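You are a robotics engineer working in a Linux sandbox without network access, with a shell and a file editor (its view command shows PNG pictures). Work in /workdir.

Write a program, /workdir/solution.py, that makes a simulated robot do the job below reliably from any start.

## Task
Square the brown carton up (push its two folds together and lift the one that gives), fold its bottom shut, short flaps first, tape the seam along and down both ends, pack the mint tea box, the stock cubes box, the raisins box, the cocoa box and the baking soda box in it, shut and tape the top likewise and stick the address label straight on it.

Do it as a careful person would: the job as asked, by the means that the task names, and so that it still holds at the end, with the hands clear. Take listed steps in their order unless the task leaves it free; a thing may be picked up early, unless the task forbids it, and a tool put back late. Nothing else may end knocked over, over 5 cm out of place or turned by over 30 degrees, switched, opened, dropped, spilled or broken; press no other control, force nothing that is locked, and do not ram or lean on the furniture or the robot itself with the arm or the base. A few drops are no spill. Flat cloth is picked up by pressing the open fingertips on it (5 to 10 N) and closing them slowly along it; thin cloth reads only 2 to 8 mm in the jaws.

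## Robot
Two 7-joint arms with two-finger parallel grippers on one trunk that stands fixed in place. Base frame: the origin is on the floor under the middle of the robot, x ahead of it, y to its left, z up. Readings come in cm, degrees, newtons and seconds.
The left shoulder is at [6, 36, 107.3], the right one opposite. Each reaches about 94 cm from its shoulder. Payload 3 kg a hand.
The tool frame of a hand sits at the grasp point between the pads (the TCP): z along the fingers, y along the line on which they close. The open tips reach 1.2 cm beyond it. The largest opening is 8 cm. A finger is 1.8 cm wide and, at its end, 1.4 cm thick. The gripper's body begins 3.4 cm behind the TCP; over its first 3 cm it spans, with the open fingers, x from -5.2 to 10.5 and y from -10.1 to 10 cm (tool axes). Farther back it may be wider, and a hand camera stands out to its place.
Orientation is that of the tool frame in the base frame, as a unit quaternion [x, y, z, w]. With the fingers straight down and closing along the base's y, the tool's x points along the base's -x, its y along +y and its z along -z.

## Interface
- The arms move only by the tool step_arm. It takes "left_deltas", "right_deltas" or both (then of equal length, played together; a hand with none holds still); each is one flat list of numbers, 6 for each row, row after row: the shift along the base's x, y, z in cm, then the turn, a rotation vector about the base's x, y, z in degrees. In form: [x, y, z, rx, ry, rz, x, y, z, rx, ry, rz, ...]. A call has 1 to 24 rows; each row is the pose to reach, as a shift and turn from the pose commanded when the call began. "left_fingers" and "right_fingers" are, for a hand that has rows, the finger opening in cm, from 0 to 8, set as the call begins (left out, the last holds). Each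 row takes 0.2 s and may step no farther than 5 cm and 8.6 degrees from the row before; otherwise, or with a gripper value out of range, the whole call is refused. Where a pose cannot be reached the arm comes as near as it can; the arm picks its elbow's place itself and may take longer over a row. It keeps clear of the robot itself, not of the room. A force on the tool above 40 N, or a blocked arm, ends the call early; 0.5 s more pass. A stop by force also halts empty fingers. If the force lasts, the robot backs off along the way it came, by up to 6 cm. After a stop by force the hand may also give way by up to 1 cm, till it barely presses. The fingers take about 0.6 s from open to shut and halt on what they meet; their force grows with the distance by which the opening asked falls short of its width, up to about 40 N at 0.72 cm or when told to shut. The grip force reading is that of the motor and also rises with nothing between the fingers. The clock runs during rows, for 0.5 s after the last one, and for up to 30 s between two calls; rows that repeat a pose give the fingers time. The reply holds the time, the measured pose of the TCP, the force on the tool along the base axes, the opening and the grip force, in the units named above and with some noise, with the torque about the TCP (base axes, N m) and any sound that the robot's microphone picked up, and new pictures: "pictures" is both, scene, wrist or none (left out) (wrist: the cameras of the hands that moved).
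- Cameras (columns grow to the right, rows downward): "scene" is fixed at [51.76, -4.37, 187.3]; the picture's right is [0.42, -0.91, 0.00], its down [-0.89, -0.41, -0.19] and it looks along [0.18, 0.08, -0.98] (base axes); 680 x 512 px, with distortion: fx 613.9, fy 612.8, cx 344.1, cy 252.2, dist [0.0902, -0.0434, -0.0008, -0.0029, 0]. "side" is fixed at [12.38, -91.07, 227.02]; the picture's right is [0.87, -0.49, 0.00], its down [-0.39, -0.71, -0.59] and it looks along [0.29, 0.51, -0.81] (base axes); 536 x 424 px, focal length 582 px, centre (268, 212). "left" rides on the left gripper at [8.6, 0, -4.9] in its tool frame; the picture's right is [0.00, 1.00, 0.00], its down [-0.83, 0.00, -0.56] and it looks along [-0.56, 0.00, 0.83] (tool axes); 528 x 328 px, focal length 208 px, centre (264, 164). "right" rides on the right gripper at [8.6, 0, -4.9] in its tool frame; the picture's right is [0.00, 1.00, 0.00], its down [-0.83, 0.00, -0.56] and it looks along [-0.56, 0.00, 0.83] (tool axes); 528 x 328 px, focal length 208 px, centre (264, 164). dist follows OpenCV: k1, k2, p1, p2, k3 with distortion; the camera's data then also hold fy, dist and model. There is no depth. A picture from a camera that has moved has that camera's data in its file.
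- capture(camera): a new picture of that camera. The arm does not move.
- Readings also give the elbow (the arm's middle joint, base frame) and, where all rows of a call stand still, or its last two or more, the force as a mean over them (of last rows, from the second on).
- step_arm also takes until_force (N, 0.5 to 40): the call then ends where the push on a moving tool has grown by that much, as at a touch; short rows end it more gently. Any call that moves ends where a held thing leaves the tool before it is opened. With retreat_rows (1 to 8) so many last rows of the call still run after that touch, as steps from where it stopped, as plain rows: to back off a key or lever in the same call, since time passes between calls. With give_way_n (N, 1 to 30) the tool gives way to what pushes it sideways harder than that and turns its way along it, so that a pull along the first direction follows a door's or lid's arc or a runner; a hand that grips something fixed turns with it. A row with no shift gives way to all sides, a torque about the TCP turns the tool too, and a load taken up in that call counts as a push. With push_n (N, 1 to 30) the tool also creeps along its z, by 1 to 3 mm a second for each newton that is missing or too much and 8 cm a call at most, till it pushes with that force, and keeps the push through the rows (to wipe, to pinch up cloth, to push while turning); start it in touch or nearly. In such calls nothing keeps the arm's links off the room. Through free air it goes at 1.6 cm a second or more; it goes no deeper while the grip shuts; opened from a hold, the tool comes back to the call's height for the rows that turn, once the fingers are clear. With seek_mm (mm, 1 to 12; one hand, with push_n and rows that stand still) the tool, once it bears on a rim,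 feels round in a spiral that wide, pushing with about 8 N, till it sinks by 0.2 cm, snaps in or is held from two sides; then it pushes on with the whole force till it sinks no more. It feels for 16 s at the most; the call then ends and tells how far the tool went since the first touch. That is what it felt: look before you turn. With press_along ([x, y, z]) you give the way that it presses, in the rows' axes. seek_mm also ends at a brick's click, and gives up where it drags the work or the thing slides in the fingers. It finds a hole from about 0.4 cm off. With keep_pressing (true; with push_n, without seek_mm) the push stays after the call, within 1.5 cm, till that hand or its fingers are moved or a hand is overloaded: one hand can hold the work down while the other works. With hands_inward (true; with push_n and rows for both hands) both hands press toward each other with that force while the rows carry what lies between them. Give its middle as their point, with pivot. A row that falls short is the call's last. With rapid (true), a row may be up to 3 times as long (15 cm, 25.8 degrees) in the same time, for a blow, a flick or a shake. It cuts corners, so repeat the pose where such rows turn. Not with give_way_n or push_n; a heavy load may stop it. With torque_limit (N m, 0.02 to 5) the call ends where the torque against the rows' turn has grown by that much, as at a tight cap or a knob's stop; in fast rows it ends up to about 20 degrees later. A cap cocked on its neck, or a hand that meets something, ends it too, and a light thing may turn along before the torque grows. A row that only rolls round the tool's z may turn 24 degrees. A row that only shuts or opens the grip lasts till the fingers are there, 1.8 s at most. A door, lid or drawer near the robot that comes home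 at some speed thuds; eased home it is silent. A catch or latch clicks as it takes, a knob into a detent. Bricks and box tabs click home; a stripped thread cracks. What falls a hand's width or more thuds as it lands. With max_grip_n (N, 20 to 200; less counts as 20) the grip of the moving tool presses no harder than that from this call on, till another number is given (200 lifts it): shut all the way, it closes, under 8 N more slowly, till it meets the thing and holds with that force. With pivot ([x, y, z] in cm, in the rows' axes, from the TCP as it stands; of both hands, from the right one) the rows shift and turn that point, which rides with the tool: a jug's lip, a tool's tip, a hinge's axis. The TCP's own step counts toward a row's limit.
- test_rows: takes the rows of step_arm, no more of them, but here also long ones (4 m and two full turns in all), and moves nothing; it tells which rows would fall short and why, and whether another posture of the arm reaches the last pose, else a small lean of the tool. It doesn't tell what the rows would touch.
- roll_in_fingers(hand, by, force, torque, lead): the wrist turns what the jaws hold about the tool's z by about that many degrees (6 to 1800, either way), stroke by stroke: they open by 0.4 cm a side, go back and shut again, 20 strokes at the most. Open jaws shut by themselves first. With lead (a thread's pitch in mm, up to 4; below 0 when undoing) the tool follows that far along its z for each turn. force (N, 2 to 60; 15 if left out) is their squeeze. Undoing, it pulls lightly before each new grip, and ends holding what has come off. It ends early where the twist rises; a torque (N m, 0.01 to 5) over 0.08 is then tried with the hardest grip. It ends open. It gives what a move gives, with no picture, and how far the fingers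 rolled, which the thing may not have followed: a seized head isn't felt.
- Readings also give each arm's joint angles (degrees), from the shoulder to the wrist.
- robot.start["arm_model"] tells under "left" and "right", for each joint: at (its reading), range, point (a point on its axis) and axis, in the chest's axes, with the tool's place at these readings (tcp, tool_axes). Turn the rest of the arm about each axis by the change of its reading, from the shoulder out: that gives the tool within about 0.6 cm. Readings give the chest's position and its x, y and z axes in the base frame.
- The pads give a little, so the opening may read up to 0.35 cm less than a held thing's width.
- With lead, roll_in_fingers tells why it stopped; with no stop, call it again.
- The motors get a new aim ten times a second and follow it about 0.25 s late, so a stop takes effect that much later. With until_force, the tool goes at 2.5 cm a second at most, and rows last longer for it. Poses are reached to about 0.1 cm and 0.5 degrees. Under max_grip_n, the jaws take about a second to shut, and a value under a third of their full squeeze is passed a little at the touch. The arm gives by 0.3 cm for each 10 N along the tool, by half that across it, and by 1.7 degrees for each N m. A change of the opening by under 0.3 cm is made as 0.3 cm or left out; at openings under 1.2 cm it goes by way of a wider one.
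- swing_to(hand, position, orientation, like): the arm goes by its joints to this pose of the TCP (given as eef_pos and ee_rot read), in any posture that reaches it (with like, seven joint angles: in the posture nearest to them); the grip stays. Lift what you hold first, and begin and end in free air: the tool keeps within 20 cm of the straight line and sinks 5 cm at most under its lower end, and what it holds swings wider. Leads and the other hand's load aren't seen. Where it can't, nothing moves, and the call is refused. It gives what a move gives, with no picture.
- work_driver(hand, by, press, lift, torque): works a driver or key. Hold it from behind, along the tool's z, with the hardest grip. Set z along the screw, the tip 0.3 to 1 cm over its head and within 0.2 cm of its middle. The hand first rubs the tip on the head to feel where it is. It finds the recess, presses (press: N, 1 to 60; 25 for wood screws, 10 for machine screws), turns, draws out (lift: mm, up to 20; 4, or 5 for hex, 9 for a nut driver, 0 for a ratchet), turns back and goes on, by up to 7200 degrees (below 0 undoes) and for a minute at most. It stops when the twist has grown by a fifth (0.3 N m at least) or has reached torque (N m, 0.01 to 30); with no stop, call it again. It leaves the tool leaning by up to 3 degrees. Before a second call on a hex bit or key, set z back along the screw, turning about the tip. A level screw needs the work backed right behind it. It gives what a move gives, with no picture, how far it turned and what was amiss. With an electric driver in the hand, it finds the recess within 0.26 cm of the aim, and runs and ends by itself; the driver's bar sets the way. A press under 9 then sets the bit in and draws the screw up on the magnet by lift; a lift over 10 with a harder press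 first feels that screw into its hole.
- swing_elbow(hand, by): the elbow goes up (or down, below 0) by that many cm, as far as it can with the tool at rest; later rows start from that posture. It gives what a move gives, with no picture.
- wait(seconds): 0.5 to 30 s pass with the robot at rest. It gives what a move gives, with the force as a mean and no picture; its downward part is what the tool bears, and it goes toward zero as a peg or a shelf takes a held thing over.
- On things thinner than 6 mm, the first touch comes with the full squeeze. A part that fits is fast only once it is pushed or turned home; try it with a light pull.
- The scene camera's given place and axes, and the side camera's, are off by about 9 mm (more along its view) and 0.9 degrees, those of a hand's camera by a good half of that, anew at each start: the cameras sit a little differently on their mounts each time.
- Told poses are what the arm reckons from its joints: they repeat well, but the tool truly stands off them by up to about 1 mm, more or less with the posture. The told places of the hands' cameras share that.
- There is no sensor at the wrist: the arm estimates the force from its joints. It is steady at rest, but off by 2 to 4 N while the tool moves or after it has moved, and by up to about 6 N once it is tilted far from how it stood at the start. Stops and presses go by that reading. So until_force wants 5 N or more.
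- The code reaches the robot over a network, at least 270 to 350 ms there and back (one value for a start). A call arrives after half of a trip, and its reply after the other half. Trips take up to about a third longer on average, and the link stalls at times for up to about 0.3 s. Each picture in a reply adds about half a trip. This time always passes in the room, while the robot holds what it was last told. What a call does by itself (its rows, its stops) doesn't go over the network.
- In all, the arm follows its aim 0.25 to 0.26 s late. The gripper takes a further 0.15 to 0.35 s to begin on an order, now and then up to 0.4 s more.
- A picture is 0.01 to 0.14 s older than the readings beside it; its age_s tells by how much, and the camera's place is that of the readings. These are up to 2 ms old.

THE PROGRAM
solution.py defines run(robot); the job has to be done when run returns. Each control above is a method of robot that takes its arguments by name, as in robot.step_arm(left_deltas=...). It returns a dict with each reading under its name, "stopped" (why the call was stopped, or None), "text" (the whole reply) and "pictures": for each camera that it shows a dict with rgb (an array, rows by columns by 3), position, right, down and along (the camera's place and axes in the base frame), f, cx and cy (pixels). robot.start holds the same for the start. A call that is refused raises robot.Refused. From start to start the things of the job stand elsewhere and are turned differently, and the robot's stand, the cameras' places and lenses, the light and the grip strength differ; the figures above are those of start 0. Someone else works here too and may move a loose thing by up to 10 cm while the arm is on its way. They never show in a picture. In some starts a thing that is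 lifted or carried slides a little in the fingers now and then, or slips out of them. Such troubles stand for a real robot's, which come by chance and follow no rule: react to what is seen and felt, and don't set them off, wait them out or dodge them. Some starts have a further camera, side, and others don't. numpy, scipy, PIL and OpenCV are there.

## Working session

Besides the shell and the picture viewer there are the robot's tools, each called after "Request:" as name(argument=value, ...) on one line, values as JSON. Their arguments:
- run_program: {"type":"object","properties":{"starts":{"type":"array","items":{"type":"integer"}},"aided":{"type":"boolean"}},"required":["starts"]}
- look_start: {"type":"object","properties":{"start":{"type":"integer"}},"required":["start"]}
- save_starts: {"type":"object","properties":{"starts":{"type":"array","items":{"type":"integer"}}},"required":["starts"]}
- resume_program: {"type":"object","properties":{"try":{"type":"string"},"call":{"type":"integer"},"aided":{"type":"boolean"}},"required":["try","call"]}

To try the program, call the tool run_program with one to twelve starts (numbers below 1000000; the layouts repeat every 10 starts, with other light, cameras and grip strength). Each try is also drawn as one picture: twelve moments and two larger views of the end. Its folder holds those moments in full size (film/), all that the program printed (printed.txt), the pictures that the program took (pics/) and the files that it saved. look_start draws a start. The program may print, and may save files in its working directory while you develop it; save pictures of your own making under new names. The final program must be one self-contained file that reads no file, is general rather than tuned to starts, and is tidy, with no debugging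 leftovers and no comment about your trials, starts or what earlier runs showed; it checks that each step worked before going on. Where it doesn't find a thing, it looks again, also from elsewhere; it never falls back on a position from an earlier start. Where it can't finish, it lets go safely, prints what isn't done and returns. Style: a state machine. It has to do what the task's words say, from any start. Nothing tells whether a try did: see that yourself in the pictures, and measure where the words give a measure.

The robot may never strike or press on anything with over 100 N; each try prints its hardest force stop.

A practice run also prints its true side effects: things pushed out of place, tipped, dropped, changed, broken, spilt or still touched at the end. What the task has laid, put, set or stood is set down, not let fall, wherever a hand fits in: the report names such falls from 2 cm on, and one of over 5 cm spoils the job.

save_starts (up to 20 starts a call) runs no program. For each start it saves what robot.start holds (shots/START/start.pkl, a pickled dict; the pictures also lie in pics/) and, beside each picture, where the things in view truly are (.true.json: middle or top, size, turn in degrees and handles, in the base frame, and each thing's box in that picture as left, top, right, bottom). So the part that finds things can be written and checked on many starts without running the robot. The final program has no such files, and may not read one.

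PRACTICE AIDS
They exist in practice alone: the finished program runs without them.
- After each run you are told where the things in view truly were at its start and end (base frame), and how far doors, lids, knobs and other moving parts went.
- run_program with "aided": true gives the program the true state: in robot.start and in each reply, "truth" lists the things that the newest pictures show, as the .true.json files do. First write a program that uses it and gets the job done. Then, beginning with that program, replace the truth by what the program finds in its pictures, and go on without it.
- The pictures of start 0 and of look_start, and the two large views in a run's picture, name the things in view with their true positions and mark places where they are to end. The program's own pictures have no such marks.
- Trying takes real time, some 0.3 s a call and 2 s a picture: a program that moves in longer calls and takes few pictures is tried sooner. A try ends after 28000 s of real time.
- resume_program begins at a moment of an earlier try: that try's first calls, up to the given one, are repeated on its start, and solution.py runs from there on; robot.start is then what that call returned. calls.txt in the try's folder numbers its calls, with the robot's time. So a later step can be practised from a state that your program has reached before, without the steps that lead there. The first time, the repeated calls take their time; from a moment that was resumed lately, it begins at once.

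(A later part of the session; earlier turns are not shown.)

View /workdir/v/a.png

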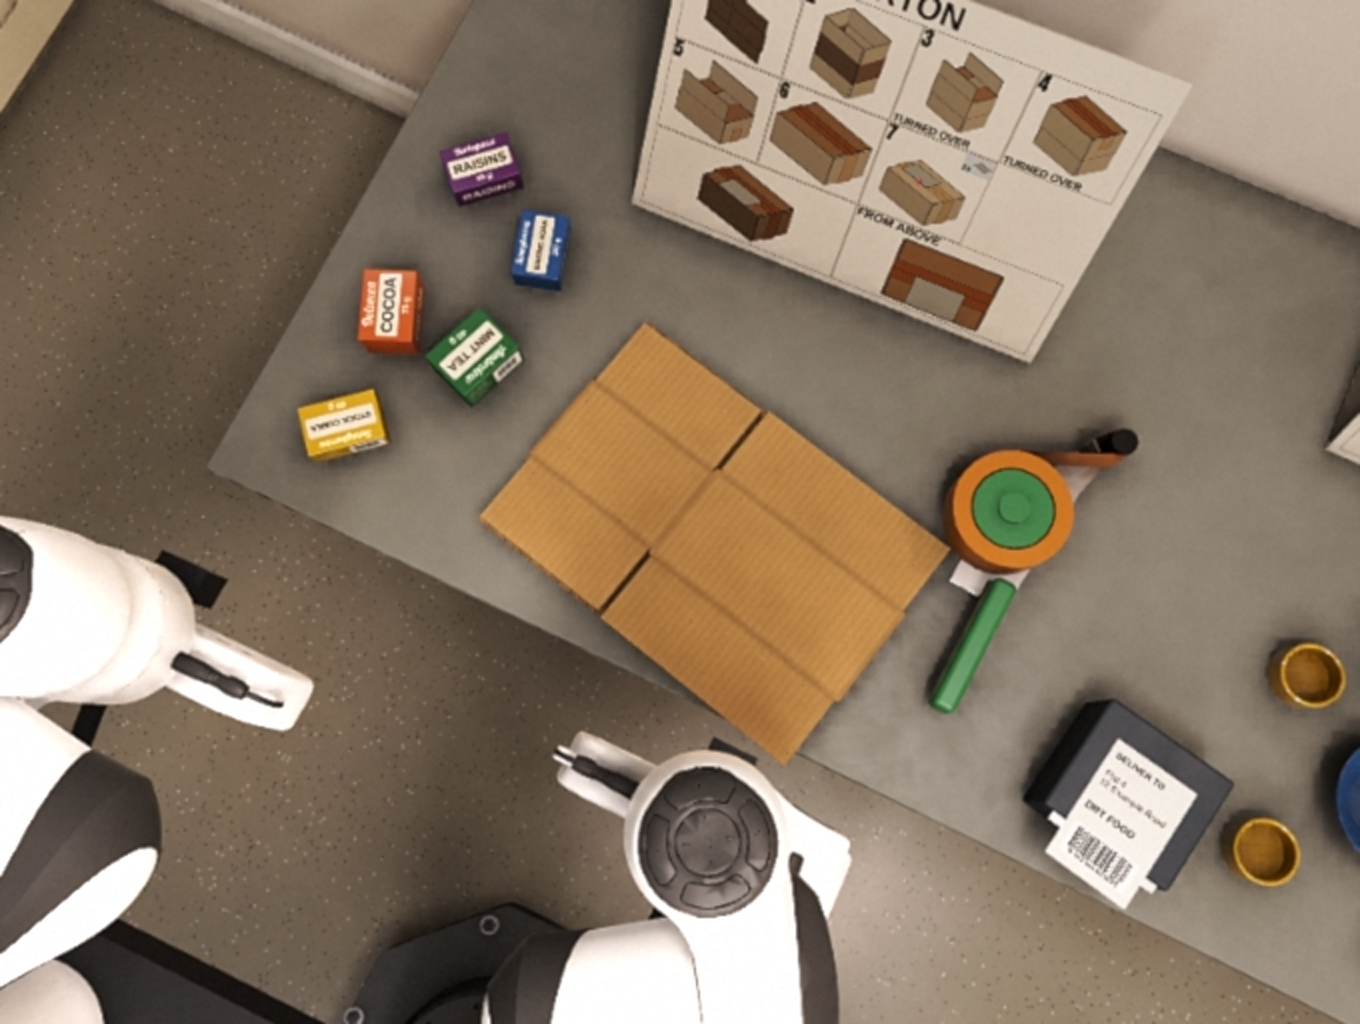

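View /workdir/v/b.png

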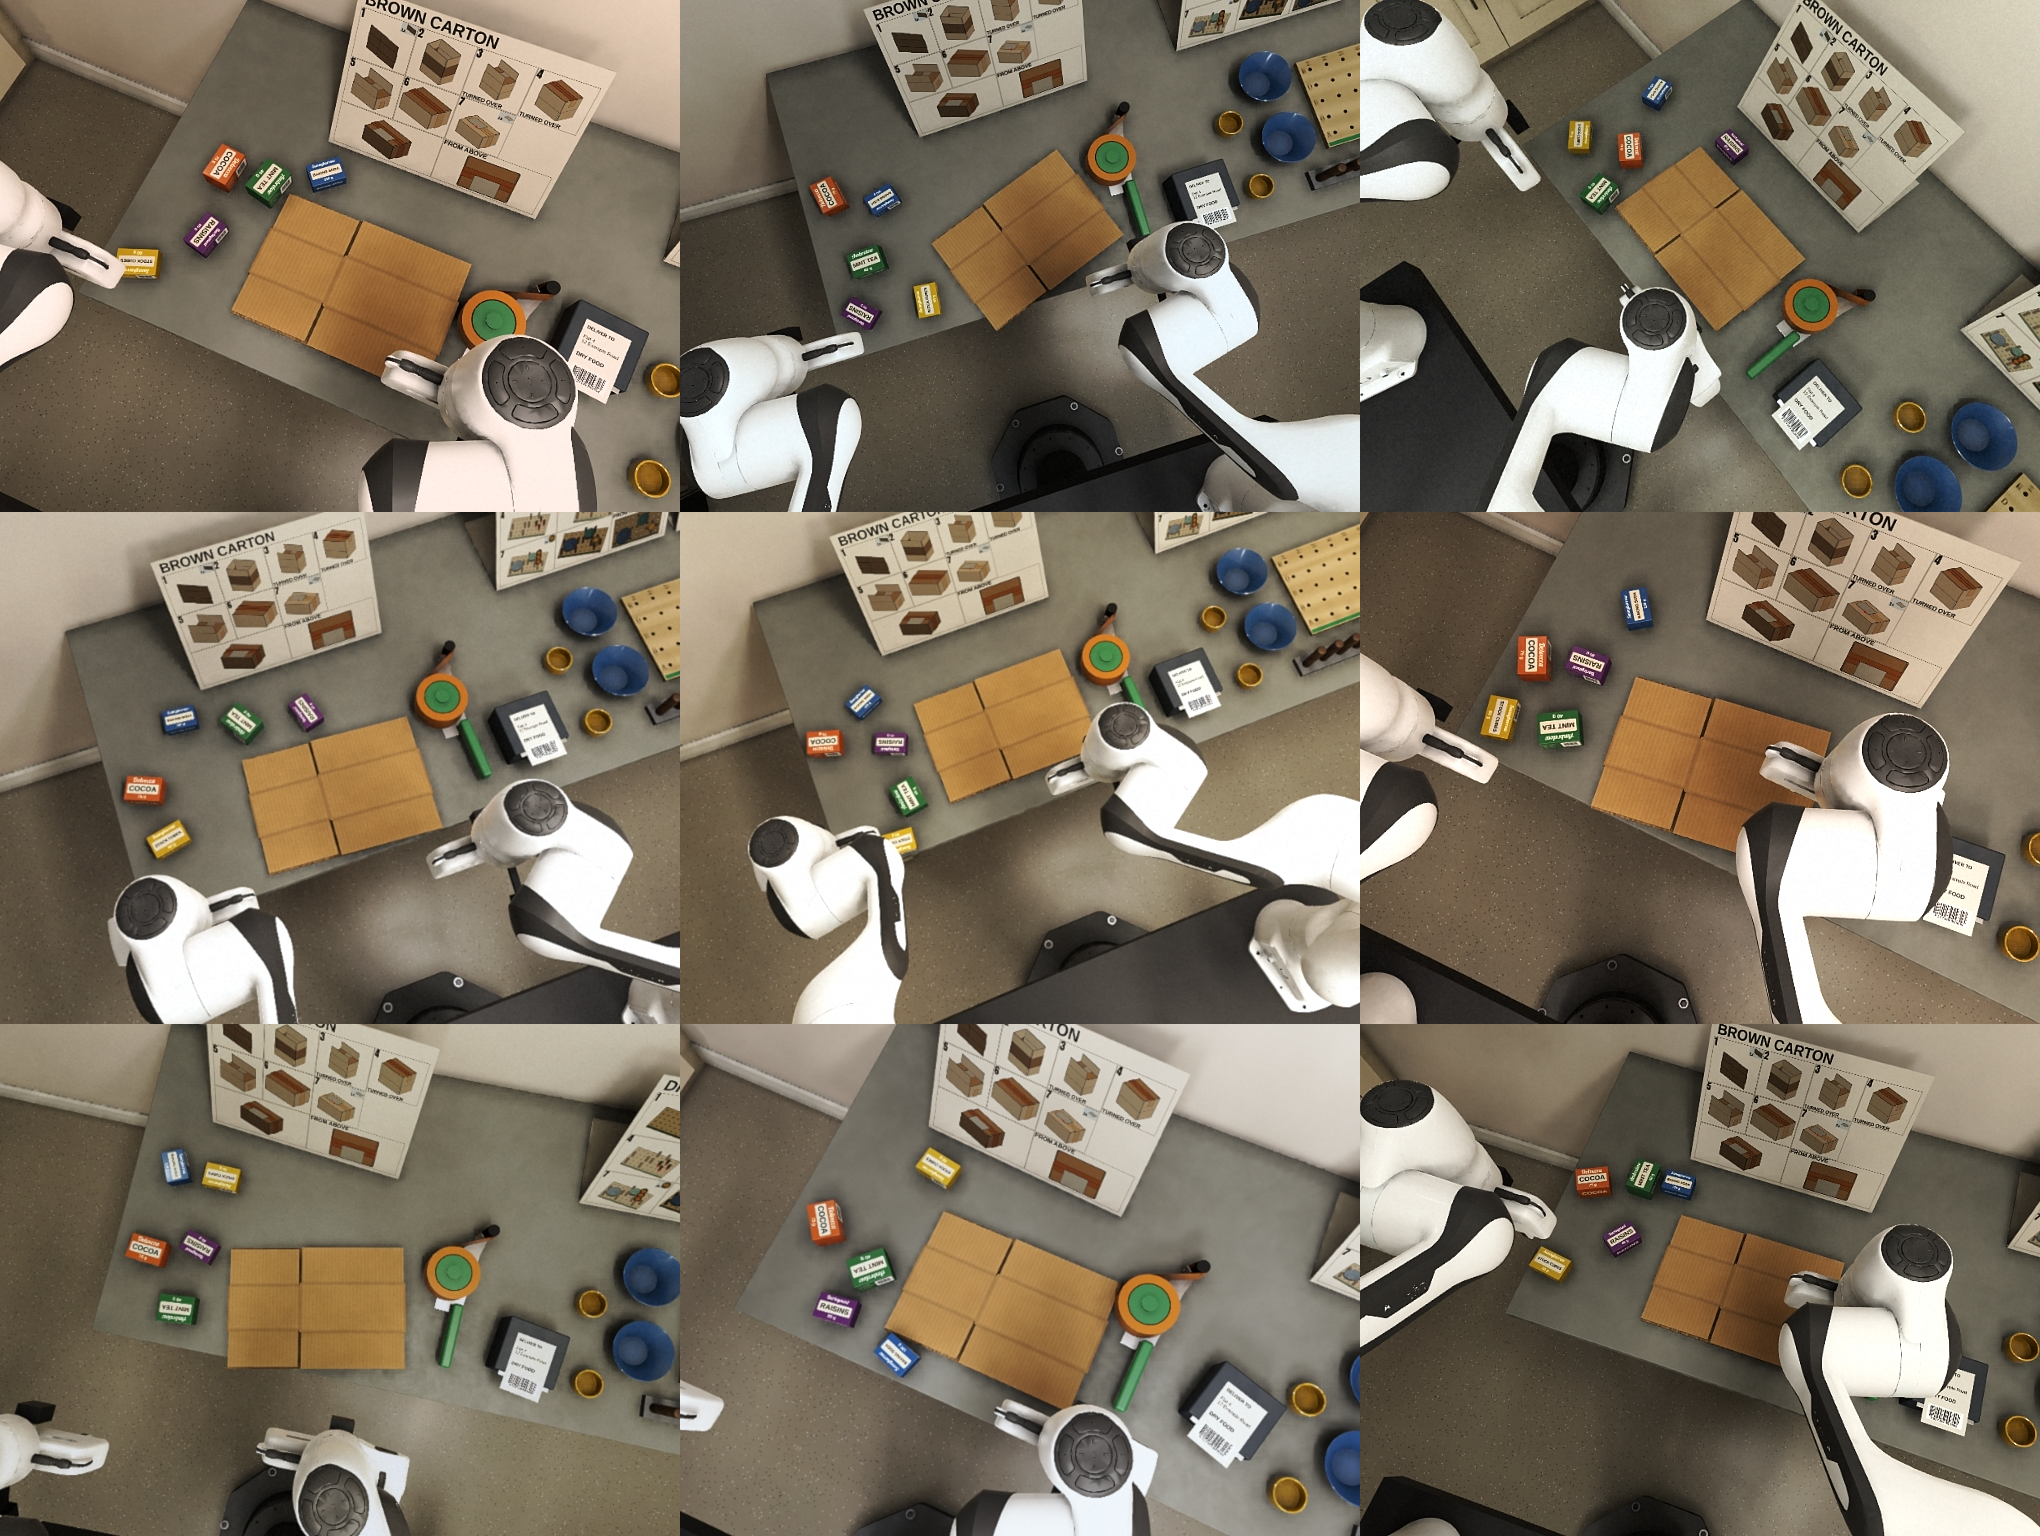

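```bash
cd /workdir; python3 -c "import mujoco; print(mujoco.__version__)"; python3 -m pip list 2>/dev/null | head -50; which gcc g++ cc; python3 - <<'E'
import json
for s in (1,5):
    t=json.load(open(f'/workdir/shots/{s}/pics/000_scene.true.json'))
    for th in t['things']:
        if 'carton' in th['name']: print({k:v for k,v in th.items() if k not in('box','moves')})
E
```

```text
3.10.0
{'name': 'brown carton', 'centre': [71.0, 15.5, 74.2], 'size': [22.0, 10.1, 0.4], 'yaw': -90.0, 'tilt': 0, 'foot_top_z': [74.0, 74.3]}
{'name': 'brown carton inside', 'top': [66.5, 15.5, 81.8], 'size': [20.8, 13.8], 'yaw': -90.0}
{'name': 'brown carton back bottom flap', 'centre': [62.1, 0.5, 75.1], 'handles': [[59.1, -3.1, 75.1]], 'axis': [0.0, -1.0, 0.0], 'pivot': [65.9, 0.5, 75.1], 'now': 0.0, 'shut_open': [90.0, 0.0]}
{'name': 'brown carton left bottom flap', 'centre': [62.5, 19.0, 74.8], 'handles': [[59.5, 16.6, 74.9]], 'axis': [0.0, -1.0, 0.03], 'pivot': [66.3, 19.0, 74.8], 'now': 0.0, 'shut_open': [90.0, 0.0]}
{'name': 'brown carton back wall', 'centre': [71.0, 0.5, 75.1], 'axis': [-1.0, 0.0, 0.0], 'pivot': [71.0, -10.5, 74.9], 'now': 178.0, 'shut_open': [90.0, 0.0]}
{'name': 'brown carton front bottom flap', 'centre': [62.1, 15.5, 74.2], 'handles': [[59.1, 19.1, 74.2]], 'axis': [0.0, 1.0, 0.0], 'pivot': [65.9, 15.5, 74.2], 'now': 0.0, 'shut_open': [90.0, 0.0]}
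{'name': 'brown carton left wall', 'centre': [71.0, 19.0, 74.8], 'axis': [-1.0, 0.0, 0.0], 'pivot': [71.0, 11.5, 74.9], 'now': 2.0, 'shut_open': [90.0, 0.0]}
{'name': 'brown carton back top flap', 'centre': [79.9, 0.5, 75.1], 'handles': [[82.9, 0.5, 75.1]], 'axis': [0.0, 1.0, 0.0], 'pivot': [76.1, 0.5, 75.1], 'now': 0.0, 'shut_open': [90.0, 0.0]}
{'name': 'brown carton', 'centre': [71.0, 10.5, 74.2], 'size': [22.0, 10.1, 0.4], 'yaw': -90.0, 'tilt': 0, 'foot_top_z': [74.0, 74.3]}
{'name': 'brown carton inside', 'top': [66.5, 10.5, 81.8], 'size': [20.8, 13.8], 'yaw': -90.0}
{'name': 'brown carton back bottom flap', 'centre': [62.1, -4.5, 75.1], 'handles': [[59.1, -8.1, 75.1]], 'axis': [0.0, -1.0, 0.0], 'pivot': [65.9, -4.5, 75.1], 'now': 0.0, 'shut_open': [90.0, 0.0]}
{'name': 'brown carton right bottom flap', 'centre': [62.5, -8.0, 74.4], 'handles': [[59.5, -5.6, 74.4]], 'axis': [0.0, 1.0, -0.03], 'pivot': [66.3, -8.0, 74.4], 'now': -0.0, 'shut_open': [90.0, 0.0]}
{'name': 'brown carton back wall', 'centre': [71.0, -4.5, 75.1], 'axis': [-1.0, 0.0, 0.0], 'pivot': [71.0, -15.5, 74.9], 'now': 178.0, 'shut_open': [90.0, 0.0]}
{'name': 'brown carton front bottom flap', 'centre': [62.1, 10.5, 74.2], 'handles': [[59.1, 14.1, 74.2]], 'axis': [0.0, 1.0, 0.0], 'pivot': [65.9, 10.5, 74.2], 'now': 0.0, 'shut_open': [90.0, 0.0]}
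{'name': 'brown carton right wall', 'centre': [71.0, -8.0, 74.4], 'axis': [-1.0, 0.0, 0.0], 'pivot': [71.0, -0.5, 74.3], 'now': 2.0, 'shut_open': [90.0, 0.0]}
{'name': 'brown carton left bottom flap', 'centre': [62.5, 14.0, 74.8], 'handles': [[59.5, 11.6, 74.9]], 'axis': [0.0, -1.0, 0.03], 'pivot': [66.3, 14.0, 74.8], 'now': 0.0, 'shut_open': [90.0, 0.0]}
{'name': 'brown carton left wall', 'centre': [71.0, 14.0, 74.8], 'axis': [-1.0, 0.0, 0.0], 'pivot': [71.0, 6.5, 74.9], 'now': 2.0, 'shut_open': [90.0, 0.0]}which: no gcc in (/usr/local/sbin:/usr/local/bin:/usr/sbin:/usr/bin:/sbin:/bin)
which: no g++ in (/usr/local/sbin:/usr/local/bin:/usr/sbin:/usr/bin:/sbin:/bin)
which: no cc in (/usr/local/sbin:/usr/local/bin:/usr/sbin:/usr/bin:/sbin:/bin)
```

```bash
mkdir -p /workdir/dev && cd /workdir/dev && cat > base.py <<'E'
import numpy as np
import cv2
from scipy.spatial.transform import Rotation as Rot

HANDS = ("left", "right")
X, Y, Z = np.eye(3)


def unit(v):
    v = np.asarray(v, float)
    return v / np.linalg.norm(v)


def turn(axis, deg):
    return Rot.from_rotvec(unit(axis) * np.radians(deg)).as_matrix()


def pose(p=(0, 0, 0), R=np.eye(3)):
    T = np.eye(4)
    T[:3, :3], T[:3, 3] = R, p
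    return T


def axes(z, x=None, y=None):
    z = unit(z)
    if x is not None:
        x = unit(np.asarray(x, float) - np.dot(x, z) * z)
        return np.column_stack([x, np.cross(z, x), z])
    y = unit(np.asarray(y, float) - np.dot(y, z) * z)
    return np.column_stack([np.cross(y, z), y, z])


def apply(T, p):
    return np.asarray(p, float) @ T[:3, :3].T + T[:3, 3]


def shifted(T, d):
    return pose(T[:3, 3] + d, T[:3, :3])


def rotvec(R):
    return np.degrees(Rot.from_matrix(R).as_rotvec())


def blend(A, B, s):
    w = Rot.from_matrix(B[:3, :3] @ A[:3, :3].T).as_rotvec()
    return pose(A[:3, 3] + s * (B[:3, 3] - A[:3, 3]), Rot.from_rotvec(s * w).as_matrix() @ A[:3, :3])


def gap(A, B):
    return np.linalg.norm(B[:3, 3] - A[:3, 3]), np.linalg.norm(rotvec(B[:3, :3] @ A[:3, :3].T))


DOWN = axes(-Z, x=-X)
E
cat > devlib.py <<'E'
import pickle, os
np.set_printoptions(precision=2, suppress=True, linewidth=200)

class Dev:
    def __init__(self, robot):
        self.robot = robot
        self.r = robot.start
        self.cmd = {h: self.at(h) for h in HANDS}
        self.n = 0
        self.log = []
    def at(self, h):
        return pose(self.r[h + "_eef_pos"], Rot.from_quat(self.r[h + "_ee_rot"]).as_matrix())
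    def force(self, h):
        return np.array(self.r[h + "_wrist_force"])
    def show(self, tag=""):
        r = self.r
        s = f"[{tag}] t={r['clock']} stopped={r['stopped']}"
        for h in HANDS:
            d = gap(self.at(h), self.cmd[h])
            s += f"\n    {h[0]} p={np.array(r[h+'_eef_pos'])} err=({d[0]:.2f},{d[1]:.1f}) F={np.array(r[h+'_wrist_force'])} o={r[h+'_opening']} g={r[h+'_finger_force']} q={np.array(r[h+'_joint angles']).round().astype(int)}"
        extra = [l for l in r["text"].split("\n") if not l.startswith(("clock", "left_", "right_", "chest"))]
        print(s, *extra, sep="\n    ")
    def move(self, left=None, right=None, step=4.5, deg=8.0, hold=0, lf=None, rf=None, tag=None, **kw):
        keys = {h: ([k] if isinstance(k, np.ndarray) else list(k)) for h, k in (("left", left), ("right", right)) if k is not None}
        for h, f in (("left", lf), ("right", rf)):
            if f is not None and h not in keys:
                keys[h] = [self.cmd[h]]
        m = max(len(k) for k in keys.values())
        for h in keys:
            keys[h] = [self.cmd[h]] + keys[h] + [keys[h][-1]] * (m - len(keys[h]))
        rows = {h: [] for h in keys}
        for i in range(m):
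            n = 1
            for h in keys:
                d, a = gap(keys[h][i], keys[h][i + 1])
                n = max(n, int(np.ceil(d / step - 1e-6)), int(np.ceil(a / deg - 1e-6)))
            for h in keys:
                rows[h] += [blend(keys[h][i], keys[h][i + 1], (j + 1) / n) for j in range(n)]
        for h in keys:
            rows[h] += [rows[h][-1]] * hold
        total = len(next(iter(rows.values())))
        pics = kw.pop("pictures", None)
        for a in range(0, total, 24):
            args = dict(kw)
            for h in keys:
                C = self.cmd[h]
                args[h + "_deltas"] = [float(v) for T in rows[h][a:a + 24] for v in (*(T[:3, 3] - C[:3, 3]), *rotvec(T[:3, :3] @ C[:3, :3].T))]
            if lf is not None: args["left_fingers"] = float(lf)
            if rf is not None: args["right_fingers"] = float(rf)
            if pics and a + 24 >= total: args["pictures"] = pics
            self.r = self.robot.step_arm(**args)
            for h in keys:
                self.cmd[h] = rows[h][a:a + 24][-1]
            if self.r["stopped"] or "push_n" in kw or "give_way_n" in kw:
                if tag is not None or self.r["stopped"]: self.show(tag)
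                for h in keys:
                    self.cmd[h] = self.at(h)
                if self.r["stopped"]: return self.r
        if tag is not None: self.show(tag)
        return self.r
    def swing(self, h, T, like=None, tag=None):
        kw = dict(hand=h, position=[float(v) for v in T[:3, 3]], orientation=[float(v) for v in Rot.from_matrix(T[:3, :3]).as_quat()])
        if like is not None: kw["like"] = [float(v) for v in like]
        self.r = self.robot.swing_to(**kw)
        self.cmd[h] = T if gap(T, self.at(h))[0] < 0.5 else self.at(h)
        if tag is not None: self.show(tag)
    def snap(self, cam, name=None):
        r = self.robot.capture(camera=cam)
        p = r["pictures"][cam]
        name = name or f"{self.n:02d}_{cam}"
        self.n += 1
        pickle.dump(r, open(f"snap_{name}.pkl", "wb"))
        self.last = r
        return p

CAM_IN_TOOL = pose([8.6, 0, -4.9], np.column_stack([[0, 1, 0], [-0.826, 0, -0.5636], [-0.5636, 0, 0.826]]))
CAM_IN_TOOL[:3, :3] = Rot.from_matrix(CAM_IN_TOOL[:3, :3]).as_matrix()
def cam_pose(eye, target, right):
    return pose(eye, axes(np.array(target, float) - eye, x=right)) @ np.linalg.inv(CAM_IN_TOOL)
E
cat > mk.sh <<'E'
#!/bin/bash
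cd /workdir/dev; cat base.py devlib.py "$@" > /workdir/solution.py; python3 -m py_compile /workdir/solution.py
E
chmod +x mk.sh
cat > e1.py <<'E'
def run(robot):
    d = Dev(robot)
    print(robot.start.get("truth"))
    # start 3: gun at (72.9,-14.5), feeder at (64,-28)
    d.move(left=pose([45, 45, 105], DOWN), right=cam_pose([78, -14.5, 99], [78, -14.5, 74], -X*0+Y), tag="gun top")
    d.snap("right"); print(d.last.keys()); print(d.last["text"])
    d.move(right=cam_pose([84, -16, 93], [84, -16, 74], Y), tag="gun top near")
    d.snap("right")
    d.move(right=cam_pose([76, -14, 93], [84, -18, 76], Y), tag="gun oblique")
    d.snap("right")
    d.move(right=[pose([70, -14, 100], DOWN), pose([62, -14, 88], DOWN)], tag="gun behind")
    d.snap("right")
    d.move(right=[pose([62, -14, 100], DOWN), cam_pose([60, -28, 100], [62, -28, 81], Y)], tag="feeder")
    d.snap("right")
    d.move(right=[pose([48, -28, 100], DOWN), pose([48, -28, 80], DOWN)], tag="feeder front")
    d.snap("right")
    d.move(right=[pose([48, -28, 100], DOWN)], tag="up")
    R = axes([0.5,0,-0.86], y=Y)
    d.move(left=cam_pose([80, 10, 106], [104, 6, 92], Y), tag="board")
    d.snap("left"); d.snap("scene"); d.snap("side")
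    d.move(left=[pose([60, 25, 100], DOWN), pose([52, 20, 80], DOWN)], tag="carton edge")
    d.snap("left")
    print(d.robot.test_rows(left_deltas=[0,0,10,0,0,0, 60,0,10,0,0,0]))
E
./mk.sh e1.py
```

```text
(no output)
```

Request:
run_program(starts=[3], aided=true)

```text
start 3: the program ran to its end; ended at 30 s after 20 calls; force stops 0; side effects: none; picture: runs/002_start3/film.png
truly, at the start (base frame, cm): brown carton middle [71.0, 20.5, 74.2], turned -90.0 degrees; mint tea box middle [57.7, 35.3, 76.0], turned -165.0 degrees; brown carton inside top [66.5, 20.5, 81.8], turned -90.0 degrees; stock cubes box middle [62.7, 50.3, 75.3], turned -129.0 degrees; raisins box middle [88.7, 26.0, 75.6], turned -89.0 degrees; cocoa box middle [69.6, 39.8, 76.0], turned -124.0 degrees; baking soda box middle [84.0, 48.5, 75.5], turned -159.0 degrees; address label middle [61.5, -28.0, 81.5], turned -90.0 degrees; brown carton back bottom flap middle [62.1, 5.5, 75.1], turned to 0.0 degrees (shut 90.0, open 0.0); brown carton back wall middle [71.0, 5.5, 75.1], turned to 178.0 degrees (shut 90.0, open 0.0); label feeder middle [64.1, -28.0, 77.7], turned -90.0 degrees; green tape gun middle [72.9, -14.5, 76.9], turned 0.0 degrees; brown carton left bottom flap middle [62.5, 24.0, 74.8], turned to 0.0 degrees (shut 90.0, open 0.0); brown carton front bottom flap middle [62.1, 20.5, 74.2], turned to 0.0 degrees (shut 90.0, open 0.0); brown carton back top flap middle [79.9, 5.5, 75.1], turned to 0.0 degrees (shut 90.0, open 0.0); brown carton left wall middle [71.0, 24.0, 74.8], turned to 2.0 degrees (shut 90.0, open 0.0)
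truly, at the end (base frame, cm): brown carton middle [71.0, 20.5, 74.2], turned -90.0 degrees; mint tea box middle [57.7, 35.3, 76.0], turned -165.0 degrees; brown carton inside top [66.5, 20.5, 81.8], turned -90.0 degrees; stock cubes box middle [62.7, 50.3, 75.3], turned -129.0 degrees; raisins box middle [88.7, 26.0, 75.6], turned -89.0 degrees; cocoa box middle [69.6, 39.8, 76.0], turned -124.0 degrees; baking soda box middle [84.0, 48.5, 75.5], turned -159.0 degrees; address label middle [61.5, -28.0, 81.5], turned -90.0 degrees; brown carton front bottom flap middle [62.1, 20.5, 74.2], turned to 0.0 degrees (shut 90.0, open 0.0); brown carton left bottom flap middle [62.5, 24.0, 74.8], turned to 0.0 degrees (shut 90.0, open 0.0); brown carton back bottom flap middle [62.1, 5.5, 75.1], turned to 0.0 degrees (shut 90.0, open 0.0); brown carton right bottom flap middle [62.5, 2.0, 74.4], turned to -0.0 degrees (shut 90.0, open 0.0); brown carton left wall middle [71.0, 24.0, 74.8], turned to 2.0 degrees (shut 90.0, open 0.0); brown carton back wall middle [71.0, 5.5, 75.1], turned to 178.0 degrees (shut 90.0, open 0.0); brown carton left top flap middle [79.5, 24.0, 74.8], turned to 0.0 degrees (shut 90.0, open 0.0); brown carton front top flap middle [79.9, 20.5, 74.2], turned to 0.0 degrees (shut 90.0, open 0.0)
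truly, parts that move: brown carton back bottom flap turns from 90 (shut) to 0 (open) degrees: 0 at the start, 0 to 0 on the way, 0 at the end; brown carton back wall turns from 90 (shut) to 0 (open) degrees: 178 at the start, 178 to 178 on the way, 178 at the end; brown carton left bottom flap turns from 90 (shut) to 0 (open) degrees: 0 at the start, 0 to 0 on the way, 0 at the end; brown carton front bottom flap turns from 90 (shut) to 0 (open) degrees: 0 at the start, 0 to 0 on the way, 0 at the end; brown carton back top flap turns from 90 (shut) to 0 (open) degrees: 0 at the start, 0 to 0 on the way, 0 at the end; brown carton left wall turns from 90 (shut) to 0 (open) degrees: 2 at the start, 2 to 2 on the way, 2 at the end; brown carton front top flap turns from 90 (shut) to 0 (open) degrees: 0 at the start, 0 to 0 on the way, 0 at the end; brown carton right wall turns from 90 (shut) to 0 (open) degrees: 2 at the start, 2 to 2 on the way, 2 at the end
], 'yaw': -165.0, 'tilt': 0, 'foot_top_z': [74.0, 78.0]}, {'name': 'brown carton inside', 'top': [66.5, 20.5, 81.8], 'size': [20.8, 13.8], 'yaw': -90.0}, {'name': 'stock cubes box', 'centre': [62.7, 50.3, 75.3], 'size': [7.2, 4.8, 2.6], 'yaw': -129.0, 'tilt': 0, 'foot_top_z': [74.0, 76.6]}, {'name': 'raisins box', 'centre': [88.7, 26.0, 75.6], 'size': [6.8, 4.6, 3.2], 'yaw': -89.0, 'tilt': 0, 'foot_top_z': [74.0, 77.2]}, {'name': 'cocoa box', 'centre': [69.6, 39.8, 76.0], 'size': [7.0, 5.0, 4.0], 'yaw': -124.0, 'tilt': 0, 'foot_top_z': [74.0, 78.0]}, {'name': 'baking soda box', 'centre': [84.0, 48.5, 75.5], 'size': [6.6, 4.6, 3.0], 'yaw': -159.0, 'tilt': 0, 'foot_top_z': [74.0, 77.0]}, {'name': 'address label', 'centre': [61.5, -28.0, 81.5], 'size': [7.6, 11.4, 0.0], 'yaw': -90.0, 'tilt': 0, 'foot_top_z': [81.4, 81.6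]}, {'name': 'brown carton front bottom flap', 'centre': [62.1, 20.5, 74.2], 'handles': [[59.1, 24.1, 74.2]], 'moves': 'turns', 'axis': [0.0, 1.0, 0.0], 'pivot': [65.9, 20.5, 74.2], 'now': 0.0, 'shut_open': [90.0, 0.0]}, {'name': 'brown carton left bottom flap', 'centre': [62.5, 24.0, 74.8], 'handles': [[59.5, 21.6, 74.9]], 'moves': 'turns', 'axis': [0.0, -1.0, 0.03], 'pivot': [66.3, 24.0, 74.8], 'now': 0.0, 'shut_open': [90.0, 0.0]}, {'name': 'brown carton back bottom flap', 'centre': [62.1, 5.5, 75.1], 'handles': [[59.1, 1.9, 75.1]], 'moves': 'turns', 'axis': [0.0, -1.0, 0.0], 'pivot': [65.9, 5.5, 75.1], 'now': 0.0, 'shut_open': [90.0, 0.0]}, {'name': 'brown carton right bottom flap', 'centre': [62.5, 2.0, 74.4], 'handles': [[59.5, 4.4, 74.4]], 'moves': 'turns', 'axis': [0.0, 1.0, -0.03], 'pivot': [66.3, 2.0, 74.4], 'now': -0.0, 'shut_open': [90.0, 0.0]}, {'name': 'brown carton left wall', 'centre': [71.0, 24.0, 74.8], 'moves': 'turns', 'axis': [-1.0, 0.0, 0.0], 'pivot': [71.0, 16.5, 74.9], 'now': 2.0, 'shut_open': [90.0, 0.0]}, {'name': 'brown carton back wall', 'centre': [71.0, 5.5, 75.1], 'moves': 'turns', 'axis': [-1.0, 0.0, 0.0], 'pivot': [71.0, -5.5, 74.9], 'now': 178.0, 'shut_open': [90.0, 0.0]}, {'name': 'brown carton left top flap', 'centre': [79.5, 24.0, 74.8], 'handles': [[82.5, 24.0, 74.8]], 'moves': 'turns', 'axis': [0.0, 1.0, -0.03], 'pivot': [75.7, 24.0, 74.8], 'now': 0.0, 'shut_open': [90.0, 0.0]}, {'name': 'brown carton front top flap', 'centre': [79.9, 20.5, 74.2], 'handles': [[82.9, 20.5, 74.2]], 'moves': 'turns', 'axis': [0.0, -1.0, 0.0], 'pivot': [76.1, 20.5, 74.2], 'now': 0.0, 'shut_open': [90.0, 0.0]}], 'pictures': {}}
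```

```bash
cd /workdir/runs/002_start3; ls . pics film; cut -c1-400 printed.txt; cat calls.txt | cut -c1-200
```

```text
.:
calls.txt
film
film.png
pics
printed.txt
snap_00_right.pkl
snap_01_right.pkl
snap_02_right.pkl
snap_03_right.pkl
snap_04_right.pkl
snap_05_right.pkl
snap_06_left.pkl
snap_07_scene.pkl
snap_08_side.pkl
snap_09_left.pkl
solution.py

film:
00_0s.png
01_7s.png
02_7s.png
03_13s.png
04_18s.png
05_18s.png
06_24s.png
07_24s.png
08_25s.png
09_30s.png
10_30s.png
11_30s.png

pics:
000_left.json
000_left.png
000_right.json
000_right.png
000_scene.json
000_scene.png
000_side.json
000_side.png
002_right.json
002_right.png
004_right.json
004_right.png
007_right.json
007_right.png
009_right.json
009_right.png
012_right.json
012_right.png
014_right.json
014_right.png
019_left.json
019_left.png
020_scene.json
020_scene.png
021_side.json
021_side.png
023_left.json
023_left.png
[{'name': 'brown carton', 'centre': [71.0, 20.5, 74.2], 'size': [22.0, 10.1, 0.4], 'yaw': -90.0, 'tilt': 0, 'foot_top_z': [74.0, 74.3]}, {'name': 'mint tea box', 'centre': [57.7, 35.3, 76.0], 'size': [7.0, 5.5, 4.0], 'yaw': -165.0, 'tilt': 0, 'foot_top_z': [74.0, 78.0]}, {'name': 'brown carton inside', 'top': [66.5, 20.5, 81.8], 'size': [20.8, 13.8], 'yaw': -90.0}, {'name': 'stock cubes box', 'cen
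[gun top] t=2.6 stopped=None
    l p=[ 45.39  42.83 105.36] err=(2.23,0.0) F=[-0.8 -0.2  0. ] o=8.0 g=0.1 q=[ -3 -25  -7 147  -3  58  -7]
    r p=[ 73.18 -12.04  92.09] err=(9.69,9.2) F=[-0.3  1.7  0.5] o=8.0 g=0.1 q=[ 17  72   2  23   6 109  19]
    right hand out of reach, approached as far as the arm can: row 7 (row 7: the arm is stretched; short by 1.7 cm and 2.0 degrees)
    left joints allow a turn about the tool's z of: [250.0, -180.0]
    right joints allow a turn about the tool's z of: [100.0, -230.0]
dict_keys(['stopped', 'text', 'taken', 'truth', 'pictures'])
taken
[gun top near] t=4.1 stopped=None
    l p=[ 45.39  42.82 105.36] err=(2.24,0.0) F=[-1.2 -0.2 -0.3] o=8.0 g=0.1 q=[ -3 -25  -7 147  -3  58  -7]
    r p=[ 73.22 -12.06  92.08] err=(17.54,9.2) F=[-0.5  1.2  1.2] o=8.0 g=0.0 q=[ 17  70   2  26   6 108  18]
    right hand out of reach, approached as far as the arm can: row 1 (row 1: the arm is stretched; short by 4.2 cm and 0.0 degrees)
    right joints allow a turn about the tool's z of: [100.0, -230.0]
[gun oblique] t=6.8 stopped=None
    l p=[ 45.38  42.82 105.35] err=(2.24,0.0) F=[-1.  -0.2  0.8] o=8.0 g=0.0 q=[ -3 -25  -7 147  -3  58  -7]
    r p=[ 68.45 -11.88  94.99] err=(17.62,9.2) F=[-0.3  1.6 -1.2] o=8.0 g=0.0 q=[ 25  31  -2  93 -10  62  34]
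    right joints allow a turn about the tool's z of: [90.0, -260.0]
[gun behind] t=10.0 stopped=None
    l p=[ 45.38  42.81 105.36] err=(2.25,0.0) F=[-1.1  0.6  0.5] o=8.0 g=0.1 q=[ -3 -25  -7 147  -3  58  -7]
    r p=[ 46.81 -10.    95.96] err=(17.61,9.5) F=[-1.4  2.2  1.2] o=8.0 g=0.1 q=[ 28  -4   5 144  -9  32  41]
    right joints allow a turn about the tool's z of: [80.0, -250.0]
[feeder] t=12.8 stopped=None
    l p=[ 45.35  42.83 105.37] err=(2.23,0.0) F=[-1.5  1.2 -0.8] o=8.0 g=0.1 q=[ -3 -25  -7 147  -3  58  -7]
    r p=[ 50.07 -24.06  99.59] err=(17.60,9.2) F=[-0.6  1.1  1.3] o=8.0 g=0.0 q=[ 21   0  -8 127   5  71  11]
    right joints allow a turn about the tool's z of: [100.0, -220.0]
[feeder front] t=17.6 stopped=None
    l p=[ 45.39  42.86 105.34] err=(2.20,0.0) F=[-0.4  1.1  0.9] o=8.0 g=0.0 q=[ -3 -25  -7 147  -3  58  -7]
    r p=[ 32.86 -24.11  88.05] err=(17.58,9.3) F=[-0.1  0.   1.8] o=8.0 g=0.1 q=[-28 -55  80 173  80  48 -22]
    right joints allow a turn about the tool's z of: [140.0, -190.0]
[up] t=19.9 stopped=None
    l p=[ 45.39  42.84 105.34] err=(2.22,0.0) F=[-0.7  0.5  0.4] o=8.0 g=0.1 q=[ -3 -25  -7 147  -3  58  -7]
    r p=[ 32.84 -24.13 107.96] err=(17.55,9.3) F=[-0.4  0.3 -1.4] o=8.0 g=0.1 q=[-26 -75  42 161  43  80 -14]
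    right joints allow a turn about the tool's z of: [140.0, -290.0]
[board] t=23.7 stopped=None
    l p=[ 88.68   7.69 105.61] err=(1.55,1.0) F=[ 0.4  0.4 -1.4] o=8.0 g=0.0 q=[18 66  4 25 -5 65 14]
    r p=[ 32.86 -24.08 107.97] err=(17.55,9.2) F=[-0.1  0.8  0.6] o=8.0 g=0.1 q=[-26 -75  42 161  43  80 -14]
    left hand out of reach, approached as far as the arm can: row 13 (row 13: the arm is stretched; short by 1.9 cm and 1.0 degrees)
    left joints allow a turn about the tool's z of: [220.0, -110.0]
[carton edge] t=29.3 stopped=None
    l p=[50.91 19.03 80.32] err=(1.49,1.0) F=[-0.6  1.2 -0.5] o=8.0 g=0.1 q=[ 17  20   3 140  -3  21  23]
    r p=[ 32.85 -24.03 107.99] err=(17.58,9.2) F=[-1.4  1.1  0.8] o=8.0 g=0.0 q=[-26 -75  42 161  43  80 -14]
    left joints allow a turn about the tool's z of: [270.0, -140.0]
{'stopped': None, 'text': 'left hand would fall short: row 2 (row 2: the arm is stretched; short by 26.4 cm and 0.0 degrees; no clear posture reaches the last pose from here)', 'left hand would fall short': 'row 2 (row 2: the arm is stretched; short by 26.4 cm and 0.0 degrees; no clear posture reaches the last pose from here)', 'truth': [{'name': 'brown carton', 'centre': [71.0, 20.5, 74.2], 'size
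1 2.6 s step_arm
2 2.9 s capture
3 4.1 s step_arm
4 4.5 s capture
5 6.8 s step_arm
6 7.2 s capture
7 10.0 s step_arm
8 10.4 s capture
9 12.8 s step_arm
10 13.2 s capture
11 17.6 s step_arm
12 17.9 s capture
13 19.9 s step_arm
14 23.7 s step_arm
15 24.1 s capture
16 24.6 s capture
17 25.1 s capture
18 29.3 s step_arm
19 29.8 s capture
20 30.3 s test_rows
```

View /workdir/runs/002_start3/film.png

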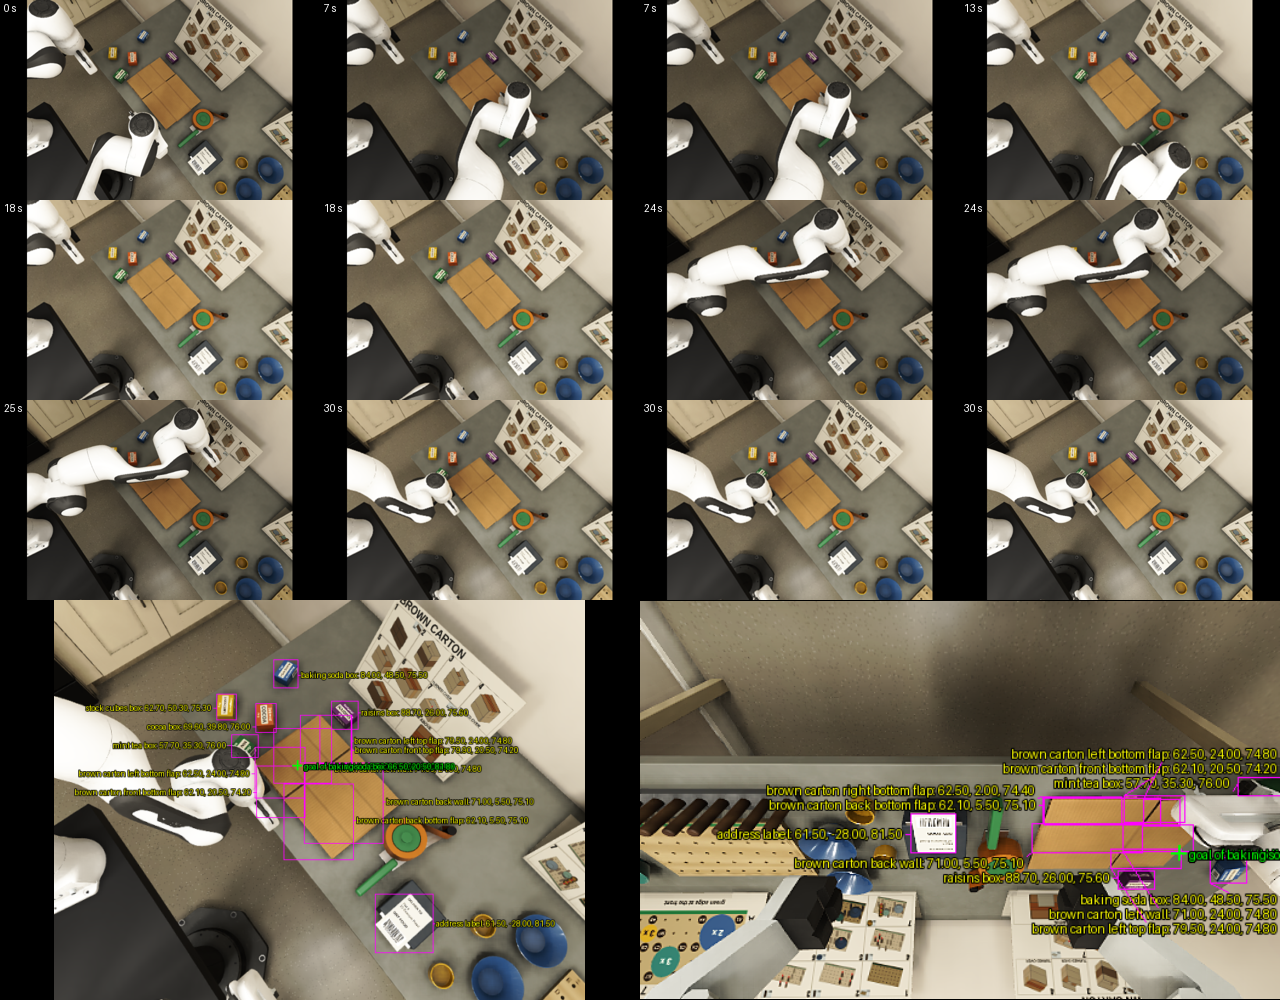

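```bash
cd /workdir; cat > dev/mont.py <<'E'
#!/usr/bin/env python3
# usage: mont.py out.png cols scale file[:x0,y0,x1,y1][@rot] ...
import sys,cv2,numpy as np,os
out,cols,sc=sys.argv[1],int(sys.argv[2]),float(sys.argv[3])
ims=[]
for a in sys.argv[4:]:
    rot=0
    if '@' in a: a,rot=a.split('@'); rot=int(rot)
    f,_,c=a.partition(':')
    im=cv2.imread(f)
    if c:
        x0,y0,x1,y1=map(int,c.split(',')); im=im[y0:y1,x0:x1]
    im=np.ascontiguousarray(np.rot90(im,rot))
    im=cv2.resize(im,None,fx=sc,fy=sc,interpolation=cv2.INTER_CUBIC if sc>1 else cv2.INTER_AREA)
    cv2.putText(im,os.path.basename(f)[:-4],(3,14),cv2.FONT_HERSHEY_SIMPLEX,0.5,(0,255,255),1,cv2.LINE_AA)
    ims.append(im)
h=max(i.shape[0] for i in ims); w=max(i.shape[1] for i in ims)
rows=(len(ims)+cols-1)//cols
M=np.zeros((rows*h,cols*w,3),np.uint8)
for k,i in enumerate(ims): M[k//cols*h:k//cols*h+i.shape[0],k%cols*w:k%cols*w+i.shape[1]]=i
cv2.imwrite(out,M)
E
chmod +x dev/mont.py; P=runs/002_start3/pics; dev/mont.py v/a.png 2 1.8 $P/002_right.png@2 $P/007_right.png@2 $P/019_left.png@2 $P/023_left.png@2
```

```text
(no output)
```

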